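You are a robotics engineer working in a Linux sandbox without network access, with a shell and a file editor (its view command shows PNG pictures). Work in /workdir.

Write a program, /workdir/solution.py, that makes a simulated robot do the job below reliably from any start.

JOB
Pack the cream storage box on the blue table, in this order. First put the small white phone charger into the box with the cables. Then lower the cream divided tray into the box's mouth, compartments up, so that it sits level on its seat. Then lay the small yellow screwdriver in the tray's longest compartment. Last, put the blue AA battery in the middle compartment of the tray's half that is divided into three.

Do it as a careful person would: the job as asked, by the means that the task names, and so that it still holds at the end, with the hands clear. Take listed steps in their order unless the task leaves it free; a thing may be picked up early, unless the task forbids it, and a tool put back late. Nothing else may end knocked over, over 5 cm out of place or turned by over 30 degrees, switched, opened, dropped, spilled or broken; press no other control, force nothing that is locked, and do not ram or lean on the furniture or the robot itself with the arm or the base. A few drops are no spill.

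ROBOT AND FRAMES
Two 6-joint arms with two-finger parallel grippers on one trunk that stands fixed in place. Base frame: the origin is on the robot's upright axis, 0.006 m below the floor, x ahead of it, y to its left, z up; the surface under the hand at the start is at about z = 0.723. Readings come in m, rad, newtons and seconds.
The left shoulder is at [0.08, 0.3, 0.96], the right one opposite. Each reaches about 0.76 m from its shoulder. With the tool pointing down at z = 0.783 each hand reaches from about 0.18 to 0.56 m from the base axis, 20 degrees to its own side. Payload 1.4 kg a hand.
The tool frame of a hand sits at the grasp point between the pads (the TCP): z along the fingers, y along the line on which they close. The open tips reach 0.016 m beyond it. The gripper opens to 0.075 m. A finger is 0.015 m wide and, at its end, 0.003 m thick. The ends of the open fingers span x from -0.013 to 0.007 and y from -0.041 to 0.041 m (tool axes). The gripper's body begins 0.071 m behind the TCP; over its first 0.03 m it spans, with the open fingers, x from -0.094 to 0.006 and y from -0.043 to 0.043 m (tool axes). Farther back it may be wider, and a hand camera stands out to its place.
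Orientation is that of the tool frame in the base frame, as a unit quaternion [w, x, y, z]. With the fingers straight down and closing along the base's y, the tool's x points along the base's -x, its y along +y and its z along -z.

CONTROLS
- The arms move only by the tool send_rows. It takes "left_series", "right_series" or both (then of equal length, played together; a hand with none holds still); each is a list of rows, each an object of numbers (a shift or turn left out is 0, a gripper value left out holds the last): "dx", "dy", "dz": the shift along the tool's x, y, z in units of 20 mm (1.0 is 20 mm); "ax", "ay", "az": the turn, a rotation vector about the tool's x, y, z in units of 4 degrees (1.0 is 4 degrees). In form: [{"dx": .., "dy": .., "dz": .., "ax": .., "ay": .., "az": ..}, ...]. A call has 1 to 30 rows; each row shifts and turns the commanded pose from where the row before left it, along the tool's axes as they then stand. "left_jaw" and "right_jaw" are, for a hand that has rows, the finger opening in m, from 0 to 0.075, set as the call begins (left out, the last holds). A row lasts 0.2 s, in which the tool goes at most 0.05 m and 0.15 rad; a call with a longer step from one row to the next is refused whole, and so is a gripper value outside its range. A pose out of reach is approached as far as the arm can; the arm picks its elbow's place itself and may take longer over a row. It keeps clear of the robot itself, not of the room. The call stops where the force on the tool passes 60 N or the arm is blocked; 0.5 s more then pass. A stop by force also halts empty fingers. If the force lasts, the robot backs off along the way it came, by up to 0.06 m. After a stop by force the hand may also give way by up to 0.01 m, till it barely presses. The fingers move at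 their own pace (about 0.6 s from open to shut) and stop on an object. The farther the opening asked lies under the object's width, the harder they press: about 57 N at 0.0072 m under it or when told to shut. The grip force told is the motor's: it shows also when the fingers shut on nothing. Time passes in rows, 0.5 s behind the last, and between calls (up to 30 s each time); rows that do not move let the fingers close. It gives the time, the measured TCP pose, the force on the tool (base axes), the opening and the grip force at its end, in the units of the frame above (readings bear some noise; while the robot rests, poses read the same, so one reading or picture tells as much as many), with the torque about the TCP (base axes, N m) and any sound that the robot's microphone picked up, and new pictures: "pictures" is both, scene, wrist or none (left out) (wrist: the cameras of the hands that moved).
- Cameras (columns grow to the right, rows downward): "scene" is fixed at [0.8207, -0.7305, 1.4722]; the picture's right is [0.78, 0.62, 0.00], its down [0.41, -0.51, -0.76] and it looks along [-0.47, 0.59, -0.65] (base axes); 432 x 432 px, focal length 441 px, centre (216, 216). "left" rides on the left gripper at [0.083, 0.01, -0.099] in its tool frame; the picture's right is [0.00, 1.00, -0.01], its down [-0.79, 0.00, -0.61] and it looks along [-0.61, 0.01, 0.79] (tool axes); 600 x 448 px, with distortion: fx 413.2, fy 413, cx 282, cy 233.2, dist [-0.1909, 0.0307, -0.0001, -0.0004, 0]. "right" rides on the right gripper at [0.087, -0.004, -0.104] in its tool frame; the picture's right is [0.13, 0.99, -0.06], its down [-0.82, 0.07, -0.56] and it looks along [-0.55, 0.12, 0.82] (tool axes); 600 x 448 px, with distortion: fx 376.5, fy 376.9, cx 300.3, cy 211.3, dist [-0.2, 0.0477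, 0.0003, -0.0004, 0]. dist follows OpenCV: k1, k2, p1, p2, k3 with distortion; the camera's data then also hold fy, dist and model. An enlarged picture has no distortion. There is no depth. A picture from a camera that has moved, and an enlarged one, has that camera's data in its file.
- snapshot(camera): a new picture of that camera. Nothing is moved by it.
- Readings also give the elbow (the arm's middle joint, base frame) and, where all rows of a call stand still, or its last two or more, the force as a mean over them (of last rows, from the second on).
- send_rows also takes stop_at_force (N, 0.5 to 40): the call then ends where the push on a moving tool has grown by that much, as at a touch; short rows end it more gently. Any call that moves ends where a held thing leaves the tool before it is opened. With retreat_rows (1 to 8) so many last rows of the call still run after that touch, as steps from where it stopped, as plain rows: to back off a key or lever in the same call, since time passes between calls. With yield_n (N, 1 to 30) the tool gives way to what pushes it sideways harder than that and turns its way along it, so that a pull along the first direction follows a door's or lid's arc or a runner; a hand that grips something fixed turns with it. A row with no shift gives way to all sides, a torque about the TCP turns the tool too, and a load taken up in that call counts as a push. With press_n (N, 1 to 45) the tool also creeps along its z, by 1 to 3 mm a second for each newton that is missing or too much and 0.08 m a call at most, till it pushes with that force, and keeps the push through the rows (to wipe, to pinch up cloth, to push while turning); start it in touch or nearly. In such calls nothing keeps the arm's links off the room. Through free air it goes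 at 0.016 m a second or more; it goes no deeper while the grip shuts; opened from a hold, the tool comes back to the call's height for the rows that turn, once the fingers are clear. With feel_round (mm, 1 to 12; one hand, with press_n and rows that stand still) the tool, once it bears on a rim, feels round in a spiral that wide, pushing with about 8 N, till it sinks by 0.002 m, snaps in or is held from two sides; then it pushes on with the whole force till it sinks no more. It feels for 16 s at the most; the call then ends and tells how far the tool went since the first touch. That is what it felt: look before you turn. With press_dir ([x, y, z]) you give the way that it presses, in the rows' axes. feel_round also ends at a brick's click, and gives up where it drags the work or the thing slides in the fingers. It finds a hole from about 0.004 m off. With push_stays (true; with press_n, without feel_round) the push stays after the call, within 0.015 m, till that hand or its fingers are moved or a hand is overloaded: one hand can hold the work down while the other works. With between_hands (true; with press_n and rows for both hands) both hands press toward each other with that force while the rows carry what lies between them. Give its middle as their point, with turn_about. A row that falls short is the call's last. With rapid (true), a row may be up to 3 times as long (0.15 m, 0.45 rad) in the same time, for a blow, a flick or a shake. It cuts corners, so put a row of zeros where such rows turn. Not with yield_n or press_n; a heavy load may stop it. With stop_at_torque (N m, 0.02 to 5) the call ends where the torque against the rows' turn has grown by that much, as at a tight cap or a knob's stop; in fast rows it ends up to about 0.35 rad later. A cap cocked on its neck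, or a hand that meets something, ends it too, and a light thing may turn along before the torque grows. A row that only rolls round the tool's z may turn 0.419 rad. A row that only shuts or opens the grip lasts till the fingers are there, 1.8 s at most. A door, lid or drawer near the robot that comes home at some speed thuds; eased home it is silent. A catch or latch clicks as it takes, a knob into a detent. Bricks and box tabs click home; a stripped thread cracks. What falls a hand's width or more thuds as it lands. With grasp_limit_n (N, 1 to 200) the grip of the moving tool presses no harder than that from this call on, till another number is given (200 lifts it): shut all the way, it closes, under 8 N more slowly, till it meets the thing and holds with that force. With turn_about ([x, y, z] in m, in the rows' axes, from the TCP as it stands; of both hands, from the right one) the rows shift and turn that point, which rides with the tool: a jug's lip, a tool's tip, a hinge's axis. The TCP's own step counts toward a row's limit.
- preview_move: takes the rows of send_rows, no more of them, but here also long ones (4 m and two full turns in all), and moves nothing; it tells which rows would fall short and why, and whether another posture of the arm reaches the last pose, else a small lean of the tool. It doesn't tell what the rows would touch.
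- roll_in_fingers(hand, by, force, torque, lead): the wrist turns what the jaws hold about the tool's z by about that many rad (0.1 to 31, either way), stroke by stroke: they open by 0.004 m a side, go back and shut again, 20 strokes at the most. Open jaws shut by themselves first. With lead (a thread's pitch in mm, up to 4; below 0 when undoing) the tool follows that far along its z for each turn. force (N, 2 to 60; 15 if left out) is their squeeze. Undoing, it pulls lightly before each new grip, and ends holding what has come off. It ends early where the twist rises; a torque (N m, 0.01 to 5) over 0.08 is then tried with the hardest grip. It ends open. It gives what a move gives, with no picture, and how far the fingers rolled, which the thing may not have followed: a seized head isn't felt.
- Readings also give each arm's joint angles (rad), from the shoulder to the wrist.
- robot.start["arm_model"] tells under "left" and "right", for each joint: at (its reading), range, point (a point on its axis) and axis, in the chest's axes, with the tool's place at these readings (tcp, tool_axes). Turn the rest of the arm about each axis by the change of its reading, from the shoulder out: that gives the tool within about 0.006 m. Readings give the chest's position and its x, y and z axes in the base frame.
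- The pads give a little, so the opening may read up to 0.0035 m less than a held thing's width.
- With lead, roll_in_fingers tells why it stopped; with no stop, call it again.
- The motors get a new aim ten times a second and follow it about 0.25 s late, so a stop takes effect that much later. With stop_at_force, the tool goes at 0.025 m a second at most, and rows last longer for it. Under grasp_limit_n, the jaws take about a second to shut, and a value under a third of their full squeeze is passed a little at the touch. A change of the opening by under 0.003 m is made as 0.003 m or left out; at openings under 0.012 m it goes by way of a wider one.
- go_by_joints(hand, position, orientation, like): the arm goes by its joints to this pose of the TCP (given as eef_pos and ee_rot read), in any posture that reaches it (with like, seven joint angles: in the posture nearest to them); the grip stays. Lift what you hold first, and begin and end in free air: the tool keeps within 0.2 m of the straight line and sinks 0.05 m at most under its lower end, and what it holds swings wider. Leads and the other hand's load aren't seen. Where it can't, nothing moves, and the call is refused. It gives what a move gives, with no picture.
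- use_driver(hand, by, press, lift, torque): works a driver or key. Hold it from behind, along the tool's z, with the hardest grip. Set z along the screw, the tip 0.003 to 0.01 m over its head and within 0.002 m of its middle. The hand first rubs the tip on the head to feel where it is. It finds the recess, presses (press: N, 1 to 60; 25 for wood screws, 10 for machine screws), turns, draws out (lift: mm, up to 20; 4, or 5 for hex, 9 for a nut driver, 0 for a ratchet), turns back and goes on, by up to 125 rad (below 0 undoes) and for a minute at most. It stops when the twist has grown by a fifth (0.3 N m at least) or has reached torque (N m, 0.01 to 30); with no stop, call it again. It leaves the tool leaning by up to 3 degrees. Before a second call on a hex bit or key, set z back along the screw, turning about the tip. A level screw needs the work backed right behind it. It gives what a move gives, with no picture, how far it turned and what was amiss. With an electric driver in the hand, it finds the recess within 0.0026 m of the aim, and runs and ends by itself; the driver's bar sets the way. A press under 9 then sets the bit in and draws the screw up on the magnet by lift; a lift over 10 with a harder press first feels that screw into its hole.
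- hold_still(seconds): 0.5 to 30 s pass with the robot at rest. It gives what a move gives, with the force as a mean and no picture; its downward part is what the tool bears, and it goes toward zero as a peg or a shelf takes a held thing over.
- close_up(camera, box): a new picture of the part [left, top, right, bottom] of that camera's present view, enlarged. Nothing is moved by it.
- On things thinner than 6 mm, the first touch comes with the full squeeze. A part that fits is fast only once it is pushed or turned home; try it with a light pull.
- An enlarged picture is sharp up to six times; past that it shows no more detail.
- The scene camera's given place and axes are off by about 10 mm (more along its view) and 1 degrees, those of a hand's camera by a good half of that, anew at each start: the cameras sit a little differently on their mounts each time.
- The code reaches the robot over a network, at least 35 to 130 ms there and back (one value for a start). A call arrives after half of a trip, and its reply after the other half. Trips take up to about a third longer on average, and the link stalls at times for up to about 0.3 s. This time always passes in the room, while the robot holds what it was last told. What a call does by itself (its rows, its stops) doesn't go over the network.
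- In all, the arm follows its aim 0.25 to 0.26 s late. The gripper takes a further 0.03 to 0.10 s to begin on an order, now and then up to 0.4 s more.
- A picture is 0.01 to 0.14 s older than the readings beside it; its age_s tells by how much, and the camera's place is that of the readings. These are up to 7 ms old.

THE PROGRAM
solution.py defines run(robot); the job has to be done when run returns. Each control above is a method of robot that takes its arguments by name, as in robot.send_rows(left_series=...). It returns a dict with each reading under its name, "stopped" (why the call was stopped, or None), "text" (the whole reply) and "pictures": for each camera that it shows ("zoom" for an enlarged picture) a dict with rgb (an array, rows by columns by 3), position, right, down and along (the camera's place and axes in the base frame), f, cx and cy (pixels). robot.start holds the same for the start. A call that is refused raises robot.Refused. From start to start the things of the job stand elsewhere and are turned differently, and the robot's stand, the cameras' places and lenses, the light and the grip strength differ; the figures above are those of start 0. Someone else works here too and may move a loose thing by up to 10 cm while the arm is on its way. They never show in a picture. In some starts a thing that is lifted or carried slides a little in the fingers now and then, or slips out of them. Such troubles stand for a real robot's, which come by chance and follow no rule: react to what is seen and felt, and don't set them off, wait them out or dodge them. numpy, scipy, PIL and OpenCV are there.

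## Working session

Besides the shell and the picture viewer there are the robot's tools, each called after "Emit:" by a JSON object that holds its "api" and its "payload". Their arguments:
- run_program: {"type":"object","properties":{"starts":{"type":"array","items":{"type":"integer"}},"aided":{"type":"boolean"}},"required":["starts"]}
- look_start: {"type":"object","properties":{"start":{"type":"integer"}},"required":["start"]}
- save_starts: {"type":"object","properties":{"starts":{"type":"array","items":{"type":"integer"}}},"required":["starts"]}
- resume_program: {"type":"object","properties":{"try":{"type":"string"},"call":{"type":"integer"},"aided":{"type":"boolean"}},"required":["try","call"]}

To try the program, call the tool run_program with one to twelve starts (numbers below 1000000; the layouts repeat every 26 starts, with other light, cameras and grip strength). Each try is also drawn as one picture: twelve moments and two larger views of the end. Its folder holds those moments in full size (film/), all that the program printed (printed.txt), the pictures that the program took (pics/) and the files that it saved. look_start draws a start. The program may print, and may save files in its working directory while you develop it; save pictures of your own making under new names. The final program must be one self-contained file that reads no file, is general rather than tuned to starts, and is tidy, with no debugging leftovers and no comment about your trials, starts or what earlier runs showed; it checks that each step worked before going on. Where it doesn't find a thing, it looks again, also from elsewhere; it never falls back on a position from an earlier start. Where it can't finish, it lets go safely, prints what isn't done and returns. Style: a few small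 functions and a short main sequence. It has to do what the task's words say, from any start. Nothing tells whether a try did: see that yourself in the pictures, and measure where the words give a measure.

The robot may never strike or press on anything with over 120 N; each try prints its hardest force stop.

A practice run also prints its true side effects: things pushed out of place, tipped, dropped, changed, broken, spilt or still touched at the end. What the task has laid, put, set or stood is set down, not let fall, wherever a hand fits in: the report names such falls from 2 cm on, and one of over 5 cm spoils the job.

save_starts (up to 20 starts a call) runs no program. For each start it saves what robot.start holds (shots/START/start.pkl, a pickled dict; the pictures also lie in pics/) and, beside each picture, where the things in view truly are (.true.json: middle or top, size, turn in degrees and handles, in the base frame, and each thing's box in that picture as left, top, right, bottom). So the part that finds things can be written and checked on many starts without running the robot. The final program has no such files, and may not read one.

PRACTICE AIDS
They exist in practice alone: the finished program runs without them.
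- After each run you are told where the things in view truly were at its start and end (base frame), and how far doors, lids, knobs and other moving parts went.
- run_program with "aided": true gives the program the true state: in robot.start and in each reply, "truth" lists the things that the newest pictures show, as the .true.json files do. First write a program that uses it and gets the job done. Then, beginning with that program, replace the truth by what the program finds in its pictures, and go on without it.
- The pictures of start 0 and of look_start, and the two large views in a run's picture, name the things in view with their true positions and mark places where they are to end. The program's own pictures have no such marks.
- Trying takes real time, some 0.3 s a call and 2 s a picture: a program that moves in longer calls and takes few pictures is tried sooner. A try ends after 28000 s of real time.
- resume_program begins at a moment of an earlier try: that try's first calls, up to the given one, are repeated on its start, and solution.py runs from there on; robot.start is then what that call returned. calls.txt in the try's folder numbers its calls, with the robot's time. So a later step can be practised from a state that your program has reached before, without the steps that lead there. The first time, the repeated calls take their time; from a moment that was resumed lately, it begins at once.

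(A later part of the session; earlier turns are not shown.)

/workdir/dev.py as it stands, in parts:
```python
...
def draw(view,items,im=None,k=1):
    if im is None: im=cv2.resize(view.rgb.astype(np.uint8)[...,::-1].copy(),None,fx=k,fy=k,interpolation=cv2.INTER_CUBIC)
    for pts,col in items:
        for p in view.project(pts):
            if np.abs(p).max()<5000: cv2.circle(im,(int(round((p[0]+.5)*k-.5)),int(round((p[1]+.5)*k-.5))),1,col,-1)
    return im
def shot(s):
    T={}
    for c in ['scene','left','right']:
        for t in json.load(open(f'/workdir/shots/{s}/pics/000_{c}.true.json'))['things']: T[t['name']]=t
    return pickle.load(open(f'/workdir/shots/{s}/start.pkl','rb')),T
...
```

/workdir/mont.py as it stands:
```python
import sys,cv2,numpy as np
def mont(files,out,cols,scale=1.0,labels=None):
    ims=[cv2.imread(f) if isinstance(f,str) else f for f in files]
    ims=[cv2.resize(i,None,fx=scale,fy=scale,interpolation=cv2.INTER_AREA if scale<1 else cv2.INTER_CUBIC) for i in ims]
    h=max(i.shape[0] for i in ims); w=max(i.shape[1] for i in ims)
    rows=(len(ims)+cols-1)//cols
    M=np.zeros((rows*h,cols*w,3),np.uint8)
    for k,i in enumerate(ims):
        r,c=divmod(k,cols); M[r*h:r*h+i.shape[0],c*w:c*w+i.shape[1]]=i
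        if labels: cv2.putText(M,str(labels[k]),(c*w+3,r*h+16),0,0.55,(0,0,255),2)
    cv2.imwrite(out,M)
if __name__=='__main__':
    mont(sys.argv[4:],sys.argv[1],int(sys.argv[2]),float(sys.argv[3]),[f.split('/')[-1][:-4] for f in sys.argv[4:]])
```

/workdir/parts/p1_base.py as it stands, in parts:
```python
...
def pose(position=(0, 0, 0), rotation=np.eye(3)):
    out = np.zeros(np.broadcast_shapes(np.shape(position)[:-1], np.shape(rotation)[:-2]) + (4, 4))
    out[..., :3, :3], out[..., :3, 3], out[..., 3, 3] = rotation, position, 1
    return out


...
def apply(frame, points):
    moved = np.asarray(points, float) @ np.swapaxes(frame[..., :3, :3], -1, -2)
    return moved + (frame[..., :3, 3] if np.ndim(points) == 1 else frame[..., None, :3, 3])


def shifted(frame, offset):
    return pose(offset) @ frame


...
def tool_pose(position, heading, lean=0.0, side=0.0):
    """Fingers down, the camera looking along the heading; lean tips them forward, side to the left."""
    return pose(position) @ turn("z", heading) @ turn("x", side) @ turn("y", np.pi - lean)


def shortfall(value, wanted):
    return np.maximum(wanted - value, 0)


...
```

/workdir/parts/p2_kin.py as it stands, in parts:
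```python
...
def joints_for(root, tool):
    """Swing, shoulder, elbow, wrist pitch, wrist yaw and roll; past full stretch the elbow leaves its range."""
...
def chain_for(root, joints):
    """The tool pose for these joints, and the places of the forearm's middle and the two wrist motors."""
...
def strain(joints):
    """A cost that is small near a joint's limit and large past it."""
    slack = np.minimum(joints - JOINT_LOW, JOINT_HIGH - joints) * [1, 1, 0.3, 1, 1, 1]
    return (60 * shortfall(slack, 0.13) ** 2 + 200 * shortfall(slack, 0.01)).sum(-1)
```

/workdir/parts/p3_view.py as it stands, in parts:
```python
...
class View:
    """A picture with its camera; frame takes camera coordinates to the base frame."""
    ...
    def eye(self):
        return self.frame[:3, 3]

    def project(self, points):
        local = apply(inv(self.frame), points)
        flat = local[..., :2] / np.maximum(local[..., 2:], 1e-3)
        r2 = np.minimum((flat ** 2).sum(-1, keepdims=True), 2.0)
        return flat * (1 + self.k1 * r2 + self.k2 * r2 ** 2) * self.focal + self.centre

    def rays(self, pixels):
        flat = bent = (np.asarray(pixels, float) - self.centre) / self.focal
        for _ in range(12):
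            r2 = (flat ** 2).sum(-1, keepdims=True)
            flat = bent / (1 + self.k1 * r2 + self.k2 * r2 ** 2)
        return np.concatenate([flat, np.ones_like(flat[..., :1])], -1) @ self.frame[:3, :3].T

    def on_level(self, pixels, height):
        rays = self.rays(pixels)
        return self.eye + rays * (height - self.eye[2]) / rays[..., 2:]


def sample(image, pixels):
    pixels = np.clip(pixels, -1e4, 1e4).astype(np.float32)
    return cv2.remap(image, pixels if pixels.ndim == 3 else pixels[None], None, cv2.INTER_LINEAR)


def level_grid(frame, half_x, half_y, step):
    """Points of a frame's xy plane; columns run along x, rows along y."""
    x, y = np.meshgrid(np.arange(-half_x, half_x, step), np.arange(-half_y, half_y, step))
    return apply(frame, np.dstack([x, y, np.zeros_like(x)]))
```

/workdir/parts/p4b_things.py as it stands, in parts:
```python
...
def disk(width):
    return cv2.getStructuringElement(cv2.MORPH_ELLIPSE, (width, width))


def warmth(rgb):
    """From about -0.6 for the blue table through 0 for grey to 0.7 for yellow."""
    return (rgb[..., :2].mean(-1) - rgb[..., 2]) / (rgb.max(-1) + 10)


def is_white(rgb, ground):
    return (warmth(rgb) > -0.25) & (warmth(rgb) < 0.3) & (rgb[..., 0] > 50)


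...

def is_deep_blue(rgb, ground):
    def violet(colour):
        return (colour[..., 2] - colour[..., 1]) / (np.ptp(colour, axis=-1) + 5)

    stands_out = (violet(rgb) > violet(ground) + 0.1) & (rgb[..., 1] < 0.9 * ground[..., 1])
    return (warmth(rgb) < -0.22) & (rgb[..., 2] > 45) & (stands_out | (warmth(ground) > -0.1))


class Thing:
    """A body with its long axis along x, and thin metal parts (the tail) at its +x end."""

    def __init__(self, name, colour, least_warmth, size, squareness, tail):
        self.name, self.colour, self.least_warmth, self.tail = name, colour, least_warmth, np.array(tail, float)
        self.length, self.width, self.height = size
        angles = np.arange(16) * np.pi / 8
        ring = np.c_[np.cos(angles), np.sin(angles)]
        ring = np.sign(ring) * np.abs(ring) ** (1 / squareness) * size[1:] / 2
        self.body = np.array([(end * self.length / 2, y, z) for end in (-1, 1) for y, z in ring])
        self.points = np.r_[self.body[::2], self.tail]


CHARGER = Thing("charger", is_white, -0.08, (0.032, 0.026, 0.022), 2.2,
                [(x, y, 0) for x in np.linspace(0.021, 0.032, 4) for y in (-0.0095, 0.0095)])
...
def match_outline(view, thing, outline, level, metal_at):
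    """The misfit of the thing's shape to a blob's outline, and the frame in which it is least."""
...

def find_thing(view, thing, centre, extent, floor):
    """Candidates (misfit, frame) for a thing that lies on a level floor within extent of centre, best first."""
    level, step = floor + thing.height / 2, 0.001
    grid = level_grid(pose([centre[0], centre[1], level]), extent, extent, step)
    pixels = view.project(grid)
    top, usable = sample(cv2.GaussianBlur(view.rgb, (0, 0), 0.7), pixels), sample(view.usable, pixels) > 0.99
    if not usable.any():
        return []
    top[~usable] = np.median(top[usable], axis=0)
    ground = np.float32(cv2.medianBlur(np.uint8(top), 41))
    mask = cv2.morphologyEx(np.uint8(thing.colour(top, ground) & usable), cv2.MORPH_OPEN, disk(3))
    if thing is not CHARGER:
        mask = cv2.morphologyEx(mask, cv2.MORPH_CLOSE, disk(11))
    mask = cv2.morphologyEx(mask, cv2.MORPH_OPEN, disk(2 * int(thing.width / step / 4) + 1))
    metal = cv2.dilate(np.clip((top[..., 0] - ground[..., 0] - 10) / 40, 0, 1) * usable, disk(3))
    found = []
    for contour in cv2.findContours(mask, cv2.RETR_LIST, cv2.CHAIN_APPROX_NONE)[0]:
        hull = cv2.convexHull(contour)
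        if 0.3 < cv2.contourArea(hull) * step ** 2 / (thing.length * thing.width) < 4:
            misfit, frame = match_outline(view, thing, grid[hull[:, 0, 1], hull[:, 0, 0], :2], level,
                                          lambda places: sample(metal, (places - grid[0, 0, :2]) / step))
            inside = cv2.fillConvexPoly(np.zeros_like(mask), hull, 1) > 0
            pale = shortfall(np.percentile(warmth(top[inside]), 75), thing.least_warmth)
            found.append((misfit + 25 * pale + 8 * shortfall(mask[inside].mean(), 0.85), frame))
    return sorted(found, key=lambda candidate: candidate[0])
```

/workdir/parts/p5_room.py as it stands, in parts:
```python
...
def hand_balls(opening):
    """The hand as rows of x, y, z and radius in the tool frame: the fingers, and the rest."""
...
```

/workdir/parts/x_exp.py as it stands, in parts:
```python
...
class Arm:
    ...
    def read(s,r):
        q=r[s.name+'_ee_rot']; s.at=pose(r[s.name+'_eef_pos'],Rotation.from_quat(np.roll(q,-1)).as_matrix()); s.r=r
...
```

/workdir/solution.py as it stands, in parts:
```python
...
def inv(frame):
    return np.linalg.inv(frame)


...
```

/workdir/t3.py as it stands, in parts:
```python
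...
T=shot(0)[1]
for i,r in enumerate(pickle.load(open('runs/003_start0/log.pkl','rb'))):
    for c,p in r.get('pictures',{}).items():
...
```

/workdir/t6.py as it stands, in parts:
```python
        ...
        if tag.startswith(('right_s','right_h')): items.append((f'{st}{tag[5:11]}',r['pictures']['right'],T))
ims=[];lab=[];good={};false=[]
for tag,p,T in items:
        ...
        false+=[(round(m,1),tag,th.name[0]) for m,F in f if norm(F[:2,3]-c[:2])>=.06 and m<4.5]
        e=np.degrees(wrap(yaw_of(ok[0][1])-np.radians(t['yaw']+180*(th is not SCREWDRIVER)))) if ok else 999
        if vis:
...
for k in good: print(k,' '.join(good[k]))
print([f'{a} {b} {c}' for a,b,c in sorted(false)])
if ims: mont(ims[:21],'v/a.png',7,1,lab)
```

```bash
cd /workdir && cat t7.py; python - <<'E'
from dev import *
rng=np.random.default_rng(0)
root=np.array([.06,.3,.96])
T=tool_pose(rng.uniform([.3,.1,.8],[.55,.4,1],(200,3)),rng.uniform(-1.5,1.5,200),rng.uniform(-.2,.7,200),rng.uniform(-.4,.4,200))
J=joints_for(root,T); ok=strain(J)<1
print(ok.mean(), np.abs(chain_for(root,J)[0]-T)[ok].max())
d,Tr=shot(0)
for n,sg in (('left',1),('right',-1)):
    A=pose(d[n+'_eef_pos'],Rotation.from_quat(np.roll(d[n+'_ee_rot'],-1)).as_matrix())
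    print(joints_for(np.array([.06,.3*sg,.96]),A), d[n+'_joint angles'])
print(d.keys()); print(d['arm_model']['left'])
E
```

```text
from dev import *
items={}
for s in range(40):
    d,T=shot(s); items[f's{s}']=(d['pictures']['right'],T)
for st in (0,1,4,10):
    T=shot(st)[1]
    for tag,r in pickle.load(open(f'runs/004_start{st}/log.pkl','rb')):
        if tag.startswith(('right_s','right_h')): items[f'{st}{tag[5:11]}']=(r['pictures']['right'],T)
rows=[[],[],[],[]];tags='s3 s27 s33 s38 0_s0 0_h_cha 1_s0 10_s0 s26'.split()
for tag in tags:
    p,T=items[tag]; v=View(p); c=np.array(T['aa battery']['centre'])
    top=sample(cv2.GaussianBlur(v.rgb,(0,0),.7),v.project(level_grid(pose(c),.06,.06,.001)))
    g=np.float32(cv2.medianBlur(np.uint8(top),41))
    vi=lambda c:(c[...,2]-c[...,1])/(np.ptp(c,axis=-1)+5)
    u8=lambda a:cv2.applyColorMap(np.uint8(np.clip(a,0,1)*255),cv2.COLORMAP_JET)
    rows[0].append(np.uint8(top)[...,::-1].copy()); rows[1].append(u8((vi(top)-vi(g))/.4)); rows[2].append(u8(top[...,2]/(g[...,2]+1)/1.2)); rows[3].append(u8((np.log((top[...,2]+20)/(top[...,1]+20))-np.log((g[...,2]+20)/(g[...,1]+20)))/.4))
mont(sum(rows,[]),'v/a.png',len(tags),1.5,tags*4)
0.83 4.996003610813204e-16
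[-0.0054  0.4683  1.6264  1.049   0.008   0.0046] [0.005, 0.466, 0.0, 1.628, 1.049, 1.578, -0.005]
[-0.0047  0.4689  1.6281  1.0586  0.0059 -0.0027] [-0.005, 0.466, 0.0, 1.63, 1.059, 1.564, -0.005]
dict_keys(['stopped', 'text', 'time_s', 'left_eef_pos', 'left_ee_rot', 'left_force', 'left_moment', 'left_opening', 'left_gripper_force', 'left_joint angles', 'left_elbow', 'right_eef_pos', 'right_ee_rot', 'right_force', 'right_moment', 'right_opening', 'right_gripper_force', 'right_joint angles', 'right_elbow', 'chest position', 'chest axes', 'pictures', 'arm_model'])
{'at': [0.00489, 0.46618, 0.0, 1.62822, 1.04842, 1.5776, -0.00489], 'range': [[-2.58309, 3.01942], [-1.53589, 2.05949], [0.0, 0.0], [0.03491, 3.05433], [-1.53589, 1.53589], [0.03491, 3.10669], [-2.05949, 2.05949]], 'point': [[0.06, 0.3, -0.0409], [0.08, 0.2999, 0.0], [0.08, 0.2999, 0.0], [0.1987, 0.2993, 0.2358], [0.4408, 0.2981, 0.1653], [0.4802, 0.2979, 0.0912], [0.4407, 0.2984, 0.056]], 'axis': [[0.0, 0.0, -1.0], [0.0049, 1.0, 0.0], [0.0, 0.0, 0.0], [0.0049, 1.0, 0.0], [0.0049, 1.0, 0.0], [1.0, -0.0049, -0.0012], [0.0012, -0.0067, 1.0]], 'slides': [False, False, False, False, False, False, False], 'tcp': [0.3965, 0.2997, -0.075], 'tool_axes': [[-1.0, 0.0097, 0.0013], [0.0097, 0.9999, 0.0067], [-0.0012, 0.0067, -1.0]]}
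```

View /workdir/start0/pics/000_scene.png

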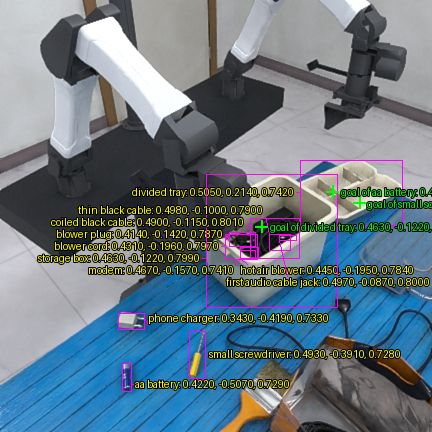

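View /workdir/start0/pics/000_right.png

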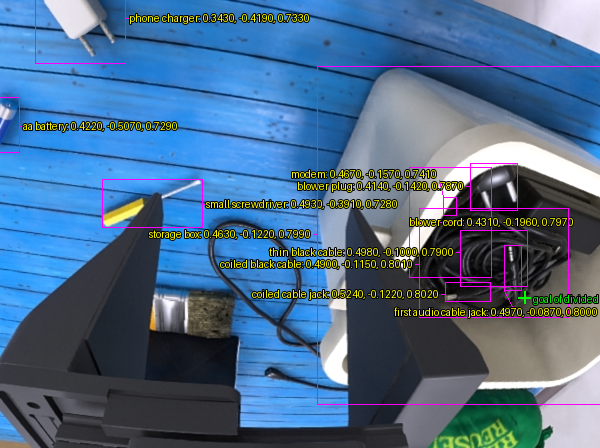

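```bash
cd /workdir && python t7.py
```

```text
(no output)
```

View /workdir/v/a.png

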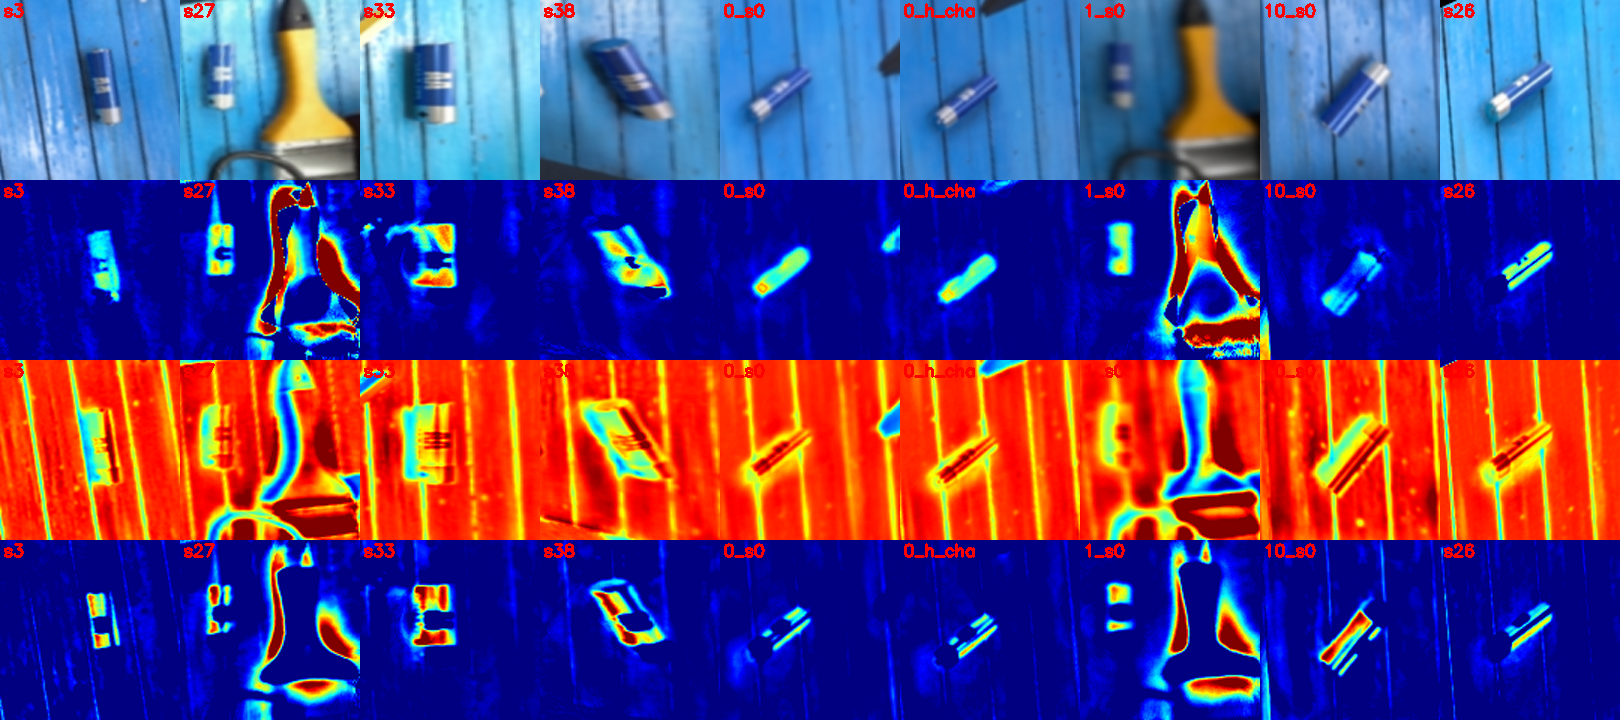

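```bash
cd /workdir && python - <<'E'
s=open('parts/p4b_things.py').read()
a=s.index('def is_deep_blue'); b=s.index('class Thing')
s=s[:a]+'''def is_deep_blue(rgb, ground):
    blue = (warmth(rgb) < -0.22) & (rgb[..., 2] > 45)
    violet = np.uint8(200 * np.clip((rgb[..., 2] - rgb[..., 1]) / (np.ptp(rgb, axis=-1) + 5), 0, 1))
    usual = cv2.medianBlur(np.where(blue, violet, np.uint8(np.median(np.r_[0, violet[blue]]))), 51)
    return blue & ((violet > usual + 13) | (warmth(ground) > -0.1) & (violet > 120))


'''+s[b:]
open('parts/p4b_things.py','w').write(s)
E
time python t6.py | tail -2
```

```text
screwdriver s6:1.1/2 s7:1.6/-4 s9:2.7/-3 s10:0.8/-2 s13:0.7/-2 s14:0.6/6 s15:0.6/-3 s16:1.0/1 s18:0.9/-2 s19:1.1/-1 s20:1.4/1 s21:1.2/-2 s24:1.2/-3 s32:1.0/2 s33:0.6/-4 s35:2.5/-5 s36:1.3/-2 s39:1.1/-2 0_s0:1.2/1 0_s1:1.0/-1 0_h_scr:0.8/1 0_h_bat:1.6/-1 1_s0:1.5/-4 1_h_scr:1.2/-4 4_s0:1.5/-3 4_h_bat:1.2/-3 10_s0:1.1/-2 10_h_cha:0.9/-2
['1.7 10_s0 b', '2.3 s37 c', '2.4 s21 c', '2.5 1_s1 c', '2.6 1_h_bat s', '2.6 s27 c', '2.7 1_h_scr s', '2.7 s22 c', '2.7 s32 c', '2.7 s35 s', '2.8 0_h_bat c', '2.8 0_s0 c', '2.8 1_h_bat c', '2.8 s13 c', '2.8 s26 c', '2.9 s15 c', '2.9 s27 b', '3.0 1_s1 s', '3.0 s6 c', '3.1 10_h_cha c', '3.1 4_h_bat c', '3.1 s2 b', '3.1 s36 c', '3.1 s4 c', '3.2 0_s1 s', '3.2 10_s0 b', '3.2 s20 b', '3.2 s38 b', '3.3 0_h_bat s', '3.3 0_s0 s', '3.3 10_h_scr s', '3.3 1_s0 s', '3.3 s22 b', '3.3 s30 c', '3.4 0_h_scr s', '3.4 4_h_scr c', '3.4 s37 b', '3.4 s8 c', '3.4 s9 s', '3.5 s22 b', '3.6 s17 c', '3.8 s6 b', '3.9 0_h_cha s', '3.9 1_h_cha b', '3.9 s11 c', '3.9 s16 c', '3.9 s19 c', '4.0 0_s0 b', '4.0 10_s0 c', '4.0 4_s1 c', '4.0 s22 s', '4.1 0_s0 c', '4.1 1_h_bat s', '4.1 4_h_scr s', '4.1 4_s1 s', '4.2 1_s0 b', '4.2 4_h_bat s', '4.3 s33 c', '4.3 s4 s', '4.3 s9 b', '4.4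 s10 s', '4.4 s22 c', '4.4 s3 s', '4.4 s6 b', '4.5 s38 c']
real	0m34.466s
user	0m32.891s
sys	0m1.684s
```

View /workdir/v/a.png

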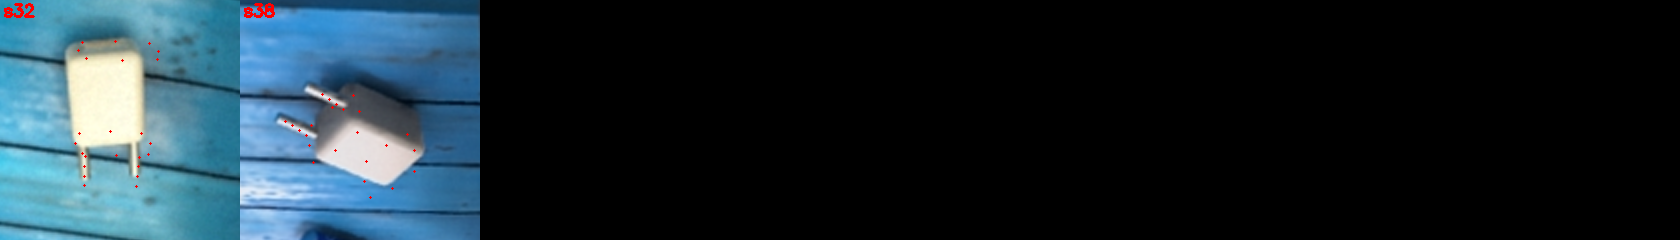

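```bash
cd /workdir && python - <<'E'
s=open('t6.py').read()
s=s.replace("ims=[];lab=[]","ims=[];lab=[];fims=[]")
s=s.replace("        e=np.degrees","""        for m,F in f:
            if norm(F[:2,3]-c[:2])>=.06 and m<3.3:
                im=cv2.copyMakeBorder(draw(v,[(apply(F,th.points),(0,0,255))],k=1),80,80,80,80,0); u,w=(v.project(F[:3,3])).astype(int)
                fims.append((m,f'{tag} {th.name[0]} {m:.1f}',im[w:w+160,u:u+160]))
        e=np.degrees""")
s=s.replace("print([f'{a} {b} {c}' for a,b,c in sorted(false)])","fims.sort(key=lambda a:a[0]); print(len(fims))\nif fims: mont([f[2] for f in fims[:30]],'v/b.png',10,1,[f[1] for f in fims[:30]])")
open('t6.py','w').write(s)
E
time python t6.py | grep -v ^screw
```

```text
battery s3:1.5/-1 s4:1.3/-1 s11:2.2/-6 s13:1.5/-2 s14:1.9/1 s17:1.3/-3 s21:1.4/-2 s24:1.4/-1 s26:2.5/4 s27:1.8/-6 s29:1.2/-1 s30:1.2/-1 s33:1.8/-5 s38:2.1/-4 0_s0:2.0/2 0_h_cha:1.6/2 0_h_bat:1.2/2 1_s0:1.5/-2 1_s1:1.6/-2 1_h_scr:1.5/-2 4_s0:1.4/-1 4_h_bat:1.3/-3 10_s0:1.3/-2
charger s6:1.8/0 s7:1.0/-2 s11:1.3/-4 s13:1.2/2 s14:0.9/5 s17:1.0/-2 s20:1.0/1 s32:3.1/-4 s37:1.4/-2 s38:4.8/-15 s39:1.2/0 0_s0:1.6/4 0_h_cha:1.4/4 1_s0:2.0/-3 1_h_cha:1.3/-3 4_s0:1.5/0 4_h_cha:1.2/-2 10_s0:0.8/-2
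31
real	0m35.516s
user	0m33.094s
sys	0m1.724s
```

View /workdir/v/b.png

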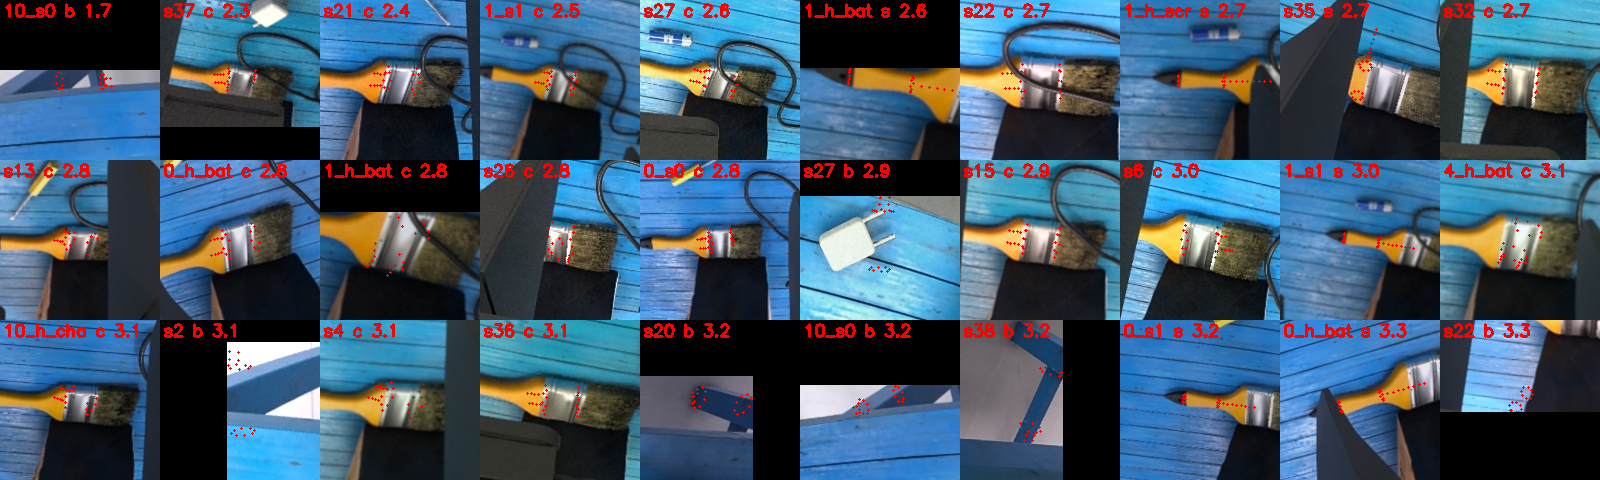

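```bash
cd /workdir && python - <<'E'
s=open('parts/p4b_things.py').read()
a=s.index('def is_white'); b=s.index('class Thing')
s=s[:a]+'''def is_blue(rgb):
    return (warmth(rgb) < -0.15) & (rgb[..., 2] > 45)


def is_white(rgb, ground, strict):
    return (warmth(rgb) > -0.25 + 0.17 * strict) & (warmth(rgb) < 0.3) & (rgb[..., 0] > 50)


def is_yellow(rgb, ground, strict):
    least = np.maximum(warmth(ground) + 0.13, 0.08) + 0.12 * strict
    return (warmth(rgb) > least) & (rgb[..., 1] > 0.5 * rgb[..., 0] + 25)


def is_deep_blue(rgb, ground, strict):
    blue = is_blue(rgb) & (warmth(rgb) < -0.22)
    violet = np.uint8(200 * np.clip((rgb[..., 2] - rgb[..., 1]) / (np.ptp(rgb, axis=-1) + 5), 0, 1))
    usual = cv2.medianBlur(np.where(blue, violet, np.uint8(np.median(np.r_[0, violet[blue]]))), 51)
    return blue & ((violet > usual + 11 + 7 * strict) | ~is_blue(ground))


'''+s[b:]
a=s.index('def find_thing')
s=s[:a]+'''def blobs_of(thing, top, ground):
    """Hull and filled share of each blob of the thing's colour and rough size in a top view with 1 mm pixels."""
    for strict in (0, 1):
        mask = cv2.morphologyEx(np.uint8(thing.colour(top, ground, strict)), cv2.MORPH_OPEN, disk(3))
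        mask = cv2.morphologyEx(mask, cv2.MORPH_CLOSE, disk(1 if thing is CHARGER else 11))
        mask = cv2.morphologyEx(mask, cv2.MORPH_OPEN, disk(2 * int(thing.width * 250) + 1))
        for contour in cv2.findContours(mask, cv2.RETR_LIST, cv2.CHAIN_APPROX_NONE)[0]:
            hull = cv2.convexHull(contour)
            if 0.3 < cv2.contourArea(hull) * 1e-6 / (thing.length * thing.width) < 4:
                yield hull[:, 0], cv2.contourArea(contour) / cv2.contourArea(hull)


def find_thing(view, thing, centre, extent, floor, on_table=True):
    """Candidates (misfit, frame) for a thing that lies on a level floor within extent of centre, best first."""
    level = floor + thing.height / 2
    grid = level_grid(pose([centre[0], centre[1], level]), extent, extent, 0.001)
    pixels = view.project(grid)
    top, usable = sample(cv2.GaussianBlur(view.rgb, (0, 0), 0.7), pixels), sample(view.usable, pixels) > 0.99
    if not usable.any():
        return []
    top[~usable] = np.median(top[usable], axis=0)
    ground = np.float32(cv2.medianBlur(np.uint8(top), 41))
    metal = cv2.dilate(np.clip((top[..., 0] - ground[..., 0] - 10) / 40, 0, 1), disk(3))
    plain = np.where(usable, is_blue(top) | (not on_table), 0.5)
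    found = []
    for hull, filled in blobs_of(thing, top, ground):
        misfit, frame = match_outline(view, thing, grid[hull[:, 1], hull[:, 0], :2], level,
                                      lambda places: sample(metal, (places - grid[0, 0, :2]) * 1000))
        inside = cv2.fillConvexPoly(np.zeros(usable.shape, np.uint8), hull, 1)
        around = cv2.dilate(inside, np.ones((17, 17))) > cv2.dilate(inside, np.ones((5, 5)))
        pale = shortfall(np.percentile(warmth(top[inside > 0]), 75), thing.least_warmth)
        found.append((misfit + 25 * pale + 8 * shortfall(filled, 0.85) + 8 * shortfall(plain[around].mean(), 0.85), frame))
    return sorted(found, key=lambda candidate: candidate[0])
'''
open('parts/p4b_things.py','w').write(s)
E
sed -i 's/m<3.3/m<4.5/' t6.py; time python t6.py
```

```text
battery s3:1.2/-1 s4:1.3/-1 s11:2.0/-4 s13:1.5/-2 s14:1.7/1 s17:1.2/-3 s21:1.9/-2 s24:1.3/-1 s26:2.5/4 s27:1.8/-2 s29:1.2/-1 s30:1.0/-1 s33:1.6/-3 s38:2.1/-4 0_s0:1.8/2 0_h_cha:1.9/2 0_h_bat:1.3/2 1_s0:1.6/-2 1_s1:1.6/-2 1_h_scr:1.4/-2 4_s0:1.4/1 4_h_bat:1.1/-1 10_s0:1.0/-2
charger s6:1.4/0 s7:1.0/-2 s11:1.3/-4 s13:1.2/2 s14:0.9/5 s17:1.0/-2 s20:1.0/1 s32:1.4/2 s37:1.4/-2 s38:5.0/-15 s39:1.2/0 0_s0:1.6/4 0_h_cha:1.4/4 1_s0:1.6/-3 1_h_cha:1.3/-3 4_s0:1.4/-2 4_h_cha:1.2/-2 10_s0:0.8/-2
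screwdriver s6:1.0/2 s7:1.8/-4 s9:2.7/-3 s10:0.6/-2 s13:0.7/-2 s14:0.6/6 s15:0.6/-3 s16:1.0/1 s18:0.9/-2 s19:0.8/-1 s20:1.4/1 s21:1.2/-2 s24:1.2/-3 s32:1.0/2 s33:0.9/-4 s35:2.5/-5 s36:1.3/-2 s39:1.1/-2 0_s0:1.2/1 0_s1:0.9/1 0_h_scr:0.8/1 0_h_bat:1.6/-1 1_s0:1.5/-4 1_h_scr:1.1/-4 4_s0:1.5/-3 4_h_bat:1.2/-3 10_s0:1.1/-2 10_h_cha:0.9/-2
3
real	0m58.779s
user	0m57.257s
sys	0m1.722s
```

View /workdir/v/b.png

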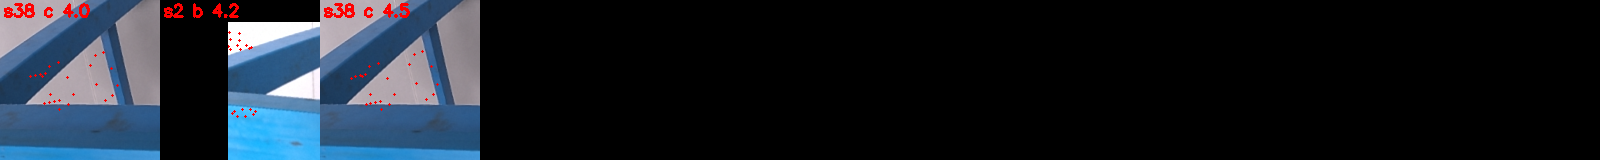

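```bash
cd /workdir && tail -22 parts/p4b_things.py | head -5 && ls runs && cat parts/x_collect.py | tail -45
```

```text
def find_thing(view, thing, centre, extent, floor, on_table=True):
    """Candidates (misfit, frame) for a thing that lies on a level floor within extent of centre, best first."""
    level = floor + thing.height / 2
    grid = level_grid(pose([centre[0], centre[1], level]), extent, extent, 0.001)
003_start0
004_start0
004_start1
004_start10
004_start4
005_start20
    d=np.radians
    for a in (L,R):
        if a.at[2,3]<0.95: a.go(shifted(a.aim,[0,0,.06]))
        a.go(tool_pose([.30,.36*a.sign,1.02],d(10)*a.sign,d(3)),a.name+'_s0')
    for a in (L,R):
        a.go(tool_pose([.42,.32*a.sign,1.06],d(0)*a.sign,d(15)),a.name+'_s1')
        a.go(tool_pose([.33,.13*a.sign,1.15],d(-45)*a.sign,d(27)),a.name+'_s2')
        a.go(tool_pose([.27,.42*a.sign,1.08],d(20)*a.sign,d(15)))
    r=robot.snapshot(camera='scene'); LOG.append(('scene',r))
    for tag,r in LOG: T.update({t['name']:t for t in r['truth']})
    c=r['pictures']['scene']
    seat=T["tray seat in the storage box's mouth"]
    def zoom(p,rad,tag):
        v=np.array(p)-c['position']; z=v@c['along']; u=c['cx']+c['f']*(v@c['right'])/z; w=c['cy']+c['f']*(v@c['down'])/z; h=c['f']*rad/z
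        u,w=np.clip([u,w],h,432-h)
        LOG.append((tag,robot.close_up(camera='scene',box=[int(u-h),int(w-h),int(u+h),int(w+h)])))
    zoom(seat['top'],.21,'z_box'); zoom(T['divided tray']['centre'],.18,'z_tray'); zoom([.47,-.33,.75],.26,'z_small')
    tr=T['divided tray']; tz=tr['foot_top_z'][0]; top=seat['top'][2]+.036
    def best(a,p,h):
        for lean in range(0,50,5):
            P=tool_pose(p,h,d(lean))
            if slack(joints_for(a.root,P))>0: return P
        return P
    def head(a,p): return np.arctan2(p[1]-a.root[1],p[0]-a.root[0])
    p=np.array(tr['centre']); h=head(L,p)
    L.go(best(L,p+[.03,0,.2],h),'left_t0')
    L.go(best(L,p+[0,0,.15],h),'left_t1')
    L.go(best(L,p+[0,0,.07],h),'left_t2')
    L.go(best(L,p+[0,0,.07],h-1.2),'left_t3')
    L.go(best(L,p+[0,0,.2],h-1.2),'left_t4')
    L.go(best(L,p+[0,0,.2],h+1.2),'left_t5')
    for a in (L,R):
        a.go(tool_pose([.35,.25*a.sign,1.1],0,d(20)))
        p=np.array(seat['top']); h=head(a,p); p[2]=top
        a.go(best(a,p+[0,0,.16],h),a.name+'_b0')
        a.go(best(a,p+[0,0,.08],h),a.name+'_b1')
        a.go(best(a,p+[0,0,.08],h+a.sign*.6),a.name+'_b2')
        a.go(best(a,p+[0,0,.08],h-a.sign*.6),a.name+'_b3')
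        a.go(tool_pose([.35,.25*a.sign,1.1],0,d(20)))
        a.go(tool_pose([.27,.42*a.sign,1.08],d(20)*a.sign,d(15)))
    for n in ('phone charger','small screwdriver','aa battery'):
        if n in T:
            p=np.array(T[n]['centre']); h=head(R,p)
            R.go(best(R,p+[0,0,.21],h),'right_h_'+n.split()[1])
    pickle.dump(LOG,open('log.pkl','wb'))
```

```bash
cd /workdir && python - <<'E'
from dev import *
L=pickle.load(open('runs/003_start0/log.pkl','rb'))
for tag,r in L[:40]:
    print(tag, '|', r['stopped'], '|', r['text'][:160].replace('\n',' / '))
print([t for t,_ in pickle.load(open('runs/004_start0/log.pkl','rb'))])
d,T=shot(0)
print({k:v for k,v in d['pictures']['right'].items() if k!='rgb'})
E
```

```text
Traceback (most recent call last):
  File "<stdin>", line 3, in <module>
ValueError: too many values to unpack (expected 2)
```

```bash
cd /workdir && python - <<'E'
from dev import *
L=pickle.load(open('runs/003_start0/log.pkl','rb'))
seen=set()
for it in L:
    r=[x for x in it if isinstance(x,dict) and 'text' in x][0]
    t=r['text'].split('time_s')[0][:260].replace('\n',' / ')
    if t[:25] not in seen: print(it[0], '|', r.get('stopped'), '|', t); seen.add(t[:25])
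L=pickle.load(open('runs/004_start0/log.pkl','rb'))
d,T=shot(0)
print({k:v for k,v in d['pictures']['right'].items() if k!='rgb'})
ims=[];lab=[]
for st in (0,4):
  for t,r in pickle.load(open(f'runs/004_start{st}/log.pkl','rb')):
    if t in ('left_s0','left_s2','right_s0','right_s2'): ims.append(np.uint8(r['pictures'][t.split('_')[0]]['rgb'])[...,::-1].copy()); lab.append(f'{st} {t}')
mont(ims,'v/a.png',4,.7,lab)
E
```

```text
Traceback (most recent call last):
  File "<stdin>", line 5, in <module>
IndexError: list index out of range
```

View /workdir/v/a.png

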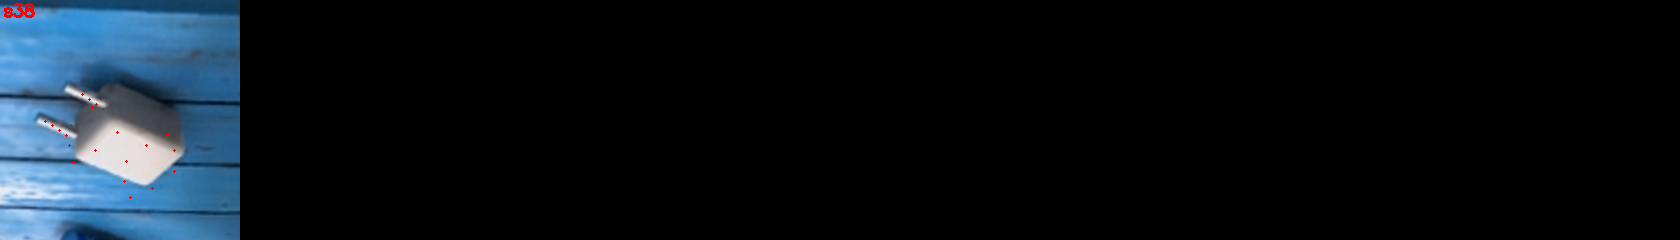

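```bash
cd /workdir && python - <<'E'
from dev import *
L=pickle.load(open('runs/003_start0/log.pkl','rb'))
print([type(x) for x in L[0]])
L=pickle.load(open('runs/004_start0/log.pkl','rb'))
print(L[0][1]['text'][:400])
d,T=shot(0)
print({k:v for k,v in d['pictures']['right'].items() if k!='rgb'})
ims=[];lab=[]
for st in (0,4):
  for t,r in pickle.load(open(f'runs/004_start{st}/log.pkl','rb')):
    if t in ('left_s0','left_s2','right_s0','right_s2'): ims.append(np.uint8(r['pictures'][t.split('_')[0]]['rgb'])[...,::-1].copy()); lab.append(f'{st} {t}')
mont(ims,'v/a.png',4,.7,lab)
E
head -c 1500 runs/003_start0/calls.txt
```

```text
[<class 'str'>, <class 'str'>, <class 'str'>, <class 'str'>, <class 'str'>]
time_s: 0.0
left_eef_pos: [0.3965, 0.2997, 0.885]
left_ee_rot: [-0.001, 0.005, 1.0, 0.004]
left_force: [0.9, -0.3, -0.5]
left_moment: [-0.02, 0.02, 0.01]
left_opening: 0.0751
left_gripper_force: 0.0
left_joint angles: [0.005, 0.466, 0.0, 1.628, 1.049, 1.578, -0.005]
left_elbow: [0.1989, 0.299, 1.196]
right_eef_pos: [0.3936, -0.3007, 0.8849]
right_ee_rot: [-0.007, 0.001, 1.0, 0.003]
right_force: [-
{'position': array([ 0.3069, -0.306 ,  0.9911]), 'right': array([-0.1236,  0.9898,  0.0708]), 'down': array([0.8312, 0.0643, 0.5523]), 'along': array([ 0.5421,  0.1272, -0.8307]), 'f': 376.5, 'cx': 300.3, 'cy': 211.3, 'fy': 376.9, 'dist': array([-0.2   ,  0.0477,  0.0003, -0.0004,  0.    ]), 'model': 'radial', 'age_s': 0.031}
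1 0.1 s close_up
2 0.1 s close_up
3 0.2 s close_up
4 0.2 s close_up
5 1.4 s send_rows
6 2.2 s send_rows
7 2.9 s send_rows
8 3.9 s send_rows
9 5.4 s send_rows
10 8.3 s send_rows
11 9.7 s send_rows
12 11.5 s send_rows
13 12.6 s send_rows
14 15.4 s send_rows
15 18.2 s send_rows
16 20.1 s send_rows
17 20.9 s send_rows
18 21.7 s send_rows
19 22.4 s send_rows
20 23.2 s send_rows
21 24.0 s send_rows
22 24.7 s send_rows
23 25.5 s send_rows
24 26.3 s send_rows
25 27.0 s send_rows
26 27.8 s send_rows
27 28.6 s send_rows
28 29.5 s send_rows
29 31.9 s send_rows
30 32.7 s send_rows
31 33.6 s send_rows
```

View /workdir/v/a.png

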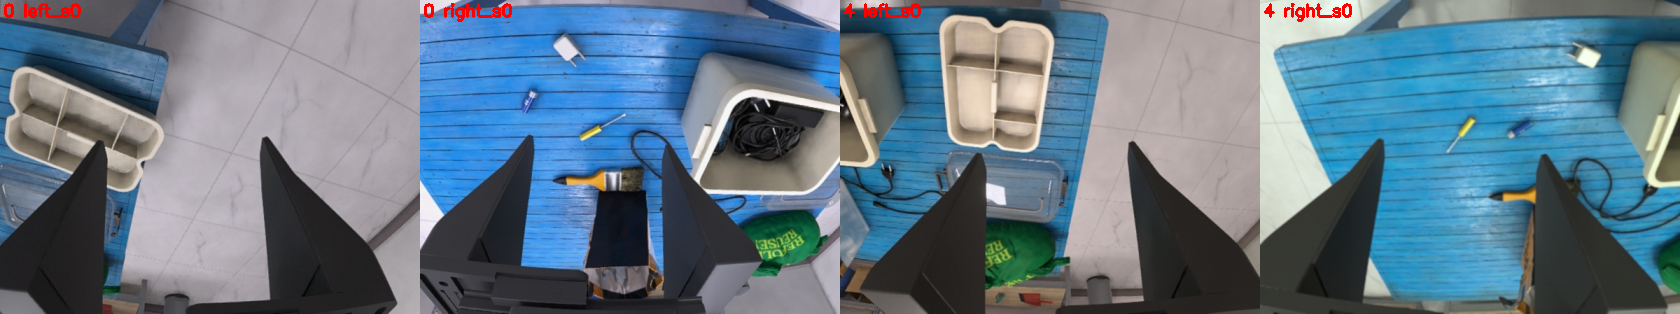

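```bash
cd /workdir && python - <<'E'
s=open('parts/p3_view.py').read()
s=s.replace('''        return self.eye + rays * (height - self.eye[2]) / rays[..., 2:]
''','''        return self.eye + rays * (height - self.eye[2]) / rays[..., 2:]

    def hide(self, points):
        """Marks what lies behind the hull of these points as unusable."""
        ahead = points[apply(inv(self.frame), points)[:, 2] > 0.02]
        if len(ahead) > 2:
            hull = cv2.convexHull(np.int32(self.project(ahead)))
            cv2.polylines(cv2.fillConvexPoly(self.usable, hull, 0), [hull], True, 0, 9)
''')
s+='''

def mount_error(view, tool, opening, brightest):
    """How far, in tool axes, a hand's camera is from its stated place, judged by where it sees the dark fingertips."""
    tips, found = np.array([[0.002, side * (opening / 2 + 0.001), 0.0147] for side in (-1, 1)]), []
    for tip, root in zip(view.project(apply(tool, tips)), view.project(apply(tool, tips * [0, 1.1, -1.5]))):
        near = cv2.circle(np.zeros(brightest.shape, np.uint8), np.int32(tip), 45, 1, -1) > 0
        dark = ndimage.binary_opening(brightest < np.percentile(brightest[near], [2, 60]).mean(), np.ones((3, 3)))
        labels = ndimage.label(dark)[0]
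        label = labels[dark][norm(np.argwhere(dark)[:, ::-1] - root, axis=1).argmin()]
        pixels = np.r_[np.argwhere((labels == label) & near)[:, ::-1], [root]]
        reach = pixels @ (tip - root) / norm(tip - root)
        found.append(pixels[reach > reach.max() - 5].mean(0))
    fit = least_squares(lambda error: (view.project(apply(tool, tips - error)) - found).ravel(), np.zeros(3))
    return fit.x, norm(fit.fun)
'''
open('parts/p3_view.py','w').write(s)
E
cat > t8.py <<'E'
from dev import *
def toolof(r,n): return pose(r[n+'_eef_pos'],Rotation.from_quat(np.roll(r[n+'_ee_rot'],-1)).as_matrix())
E=[];ims=[];lab=[]
for s in range(40):
    d,T=shot(s)
    for n in ('left','right'):
        v=View(d['pictures'][n]); tool=toolof(d,n); o=d[n+'_opening']
        e,res=mount_error(v,tool,o,cv2.GaussianBlur(v.rgb.max(-1),(0,0),.7)); E.append(np.r_[e*1000,res])
        if res>4 or norm(e)>.013 or s<2:
            print(s,n,E[-1].round(1))
            v.frame=shifted(v.frame,tool[:3,:3]@e)
            f,b=hand_balls(o)
            for sd in (-1,1): v.hide(apply(tool,f[f[:,1]*sd>0,:3]))
            v.hide(apply(tool,[(x,y,z) for x in (-.094,0) for y in np.linspace(-.09,.09,7) for z in (-.066,-.1)]))
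            im=np.uint8(v.rgb[...,::-1]*1.0).copy(); im[...,2]=np.where(v.usable<.5,im[...,2]//2+70,im[...,2]); ims.append(im); lab.append(f'{s}{n}')
E=np.array(E); print(np.median(E[::2],0),np.median(E[1::2],0),E[E[:,3]<4].std(0))
mont(ims[:12],'v/a.png',4,.66,lab)
for st in (0,1,4,10):
    for n in ('left','right'):
        E=[]
        for t,r in pickle.load(open(f'runs/004_start{st}/log.pkl','rb')):
            if t.startswith(n):
                v=View(r['pictures'][n]); e,res=mount_error(v,toolof(r,n),r[n+'_opening'],cv2.GaussianBlur(v.rgb.max(-1),(0,0),.7)); E.append(np.r_[e*1000,res])
        E=np.array(E); m=np.median(E,0); print(st,n,m.round(1),norm((E-m)[:,:3],axis=1).round(1))
E
python t8.py
```

```text
0 left [-8.1 -4.   1.1  3.7]
0 right [-6.2  3.6 -3.1  0. ]
1 left [ 3.6 -3.  -8.9  0.7]
1 right [  2.2   0.7 -10.2   0.4]
2 right [-9.9  5.7 11.1  0.5]
3 right [-1.   1.   3.8  6.6]
4 left [-16.5   0.8  19.2   4. ]
6 right [-8.   0.9 10.8  1. ]
7 right [ -4.6   5.5 -13.8  10.4]
8 left [  9.1   0.5 -27.9  27.5]
8 right [-12.4  -5.9  12.4  21.6]
10 right [0.  3.1 8.4 4.1]
16 left [ 20.3  -9.2 -31.8   8.8]
18 right [  0.5   1.9 -16.6  24.8]
19 left [-10.3  -1.   12.3   2.2]
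19 right [ 4.6  1.6 -8.5  5.3]
20 left [  5.1  -3.8 -21.5  24.6]
20 right [-13.   -6.4  15.4  25.1]
21 right [-14.9  -1.9   7.1   0.9]
23 left [ 28.   -3.4 -34.3  15.3]
24 left [-10.9  -2.6   9.1   1. ]
25 left [  3.6  11.1 -17.9   3.7]
30 left [-16.7   1.3  20.8  14.4]
30 right [-7.6 -0.  17.6  1.1]
33 right [ -2.4   4.3 -15.1  13.9]
34 left [ 46.3   6.5 -72.4  12.8]
[-5.3769  0.1612  1.087   1.3818] [-3.885   0.7808  1.6322  0.9138] [4.3585 3.361  6.2981 0.8669]
0 left [-8.4 -4.2  1.3  3.2] [0.2 0.3 0.2 0.2 0.4 0.8 0.7 0.2 1.  0.4 1.6 0.2]
0 right [-5.9  3.7 -3.1  1. ] [16.3 20.  79.   0.1  0.2  0.4  0.4 58.8  0.7]
1 left [ 3.6 -3.  -9.3  0.9] [ 6.4  0.3  0.2  5.   0.5  6.5  0.5  0.4  0.4 33.8  0.8  0. ]
1 right [  2.5   0.3 -10.5   6.6] [ 0.4 17.4 28.4 19.   0.5 12.1  0.2  0.6 16.9]
4 left [-6.8 -3.   5.2  0.5] [ 0.3 95.9  0.2  0.8  0.2 25.1 16.4  0.4  0.7  0.5  0.3  0.3]
4 right [-3.7  3.4  3.1 10.4] [ 0.1 28.  19.5  0.  14.8  0.6 17.4  0.1  6.8]
10 left [-3.   4.5 -4.4  2.2] [43.   0.3  0.2  0.5  0.1  0.3  0.4  0.3 27.6 17.8  0.4 14.4]
10 right [0.7 2.7 9.1 0.8] [29.5 84.9  0.7 23.1 32.1  0.5  0.4  4.4  0.5]
```

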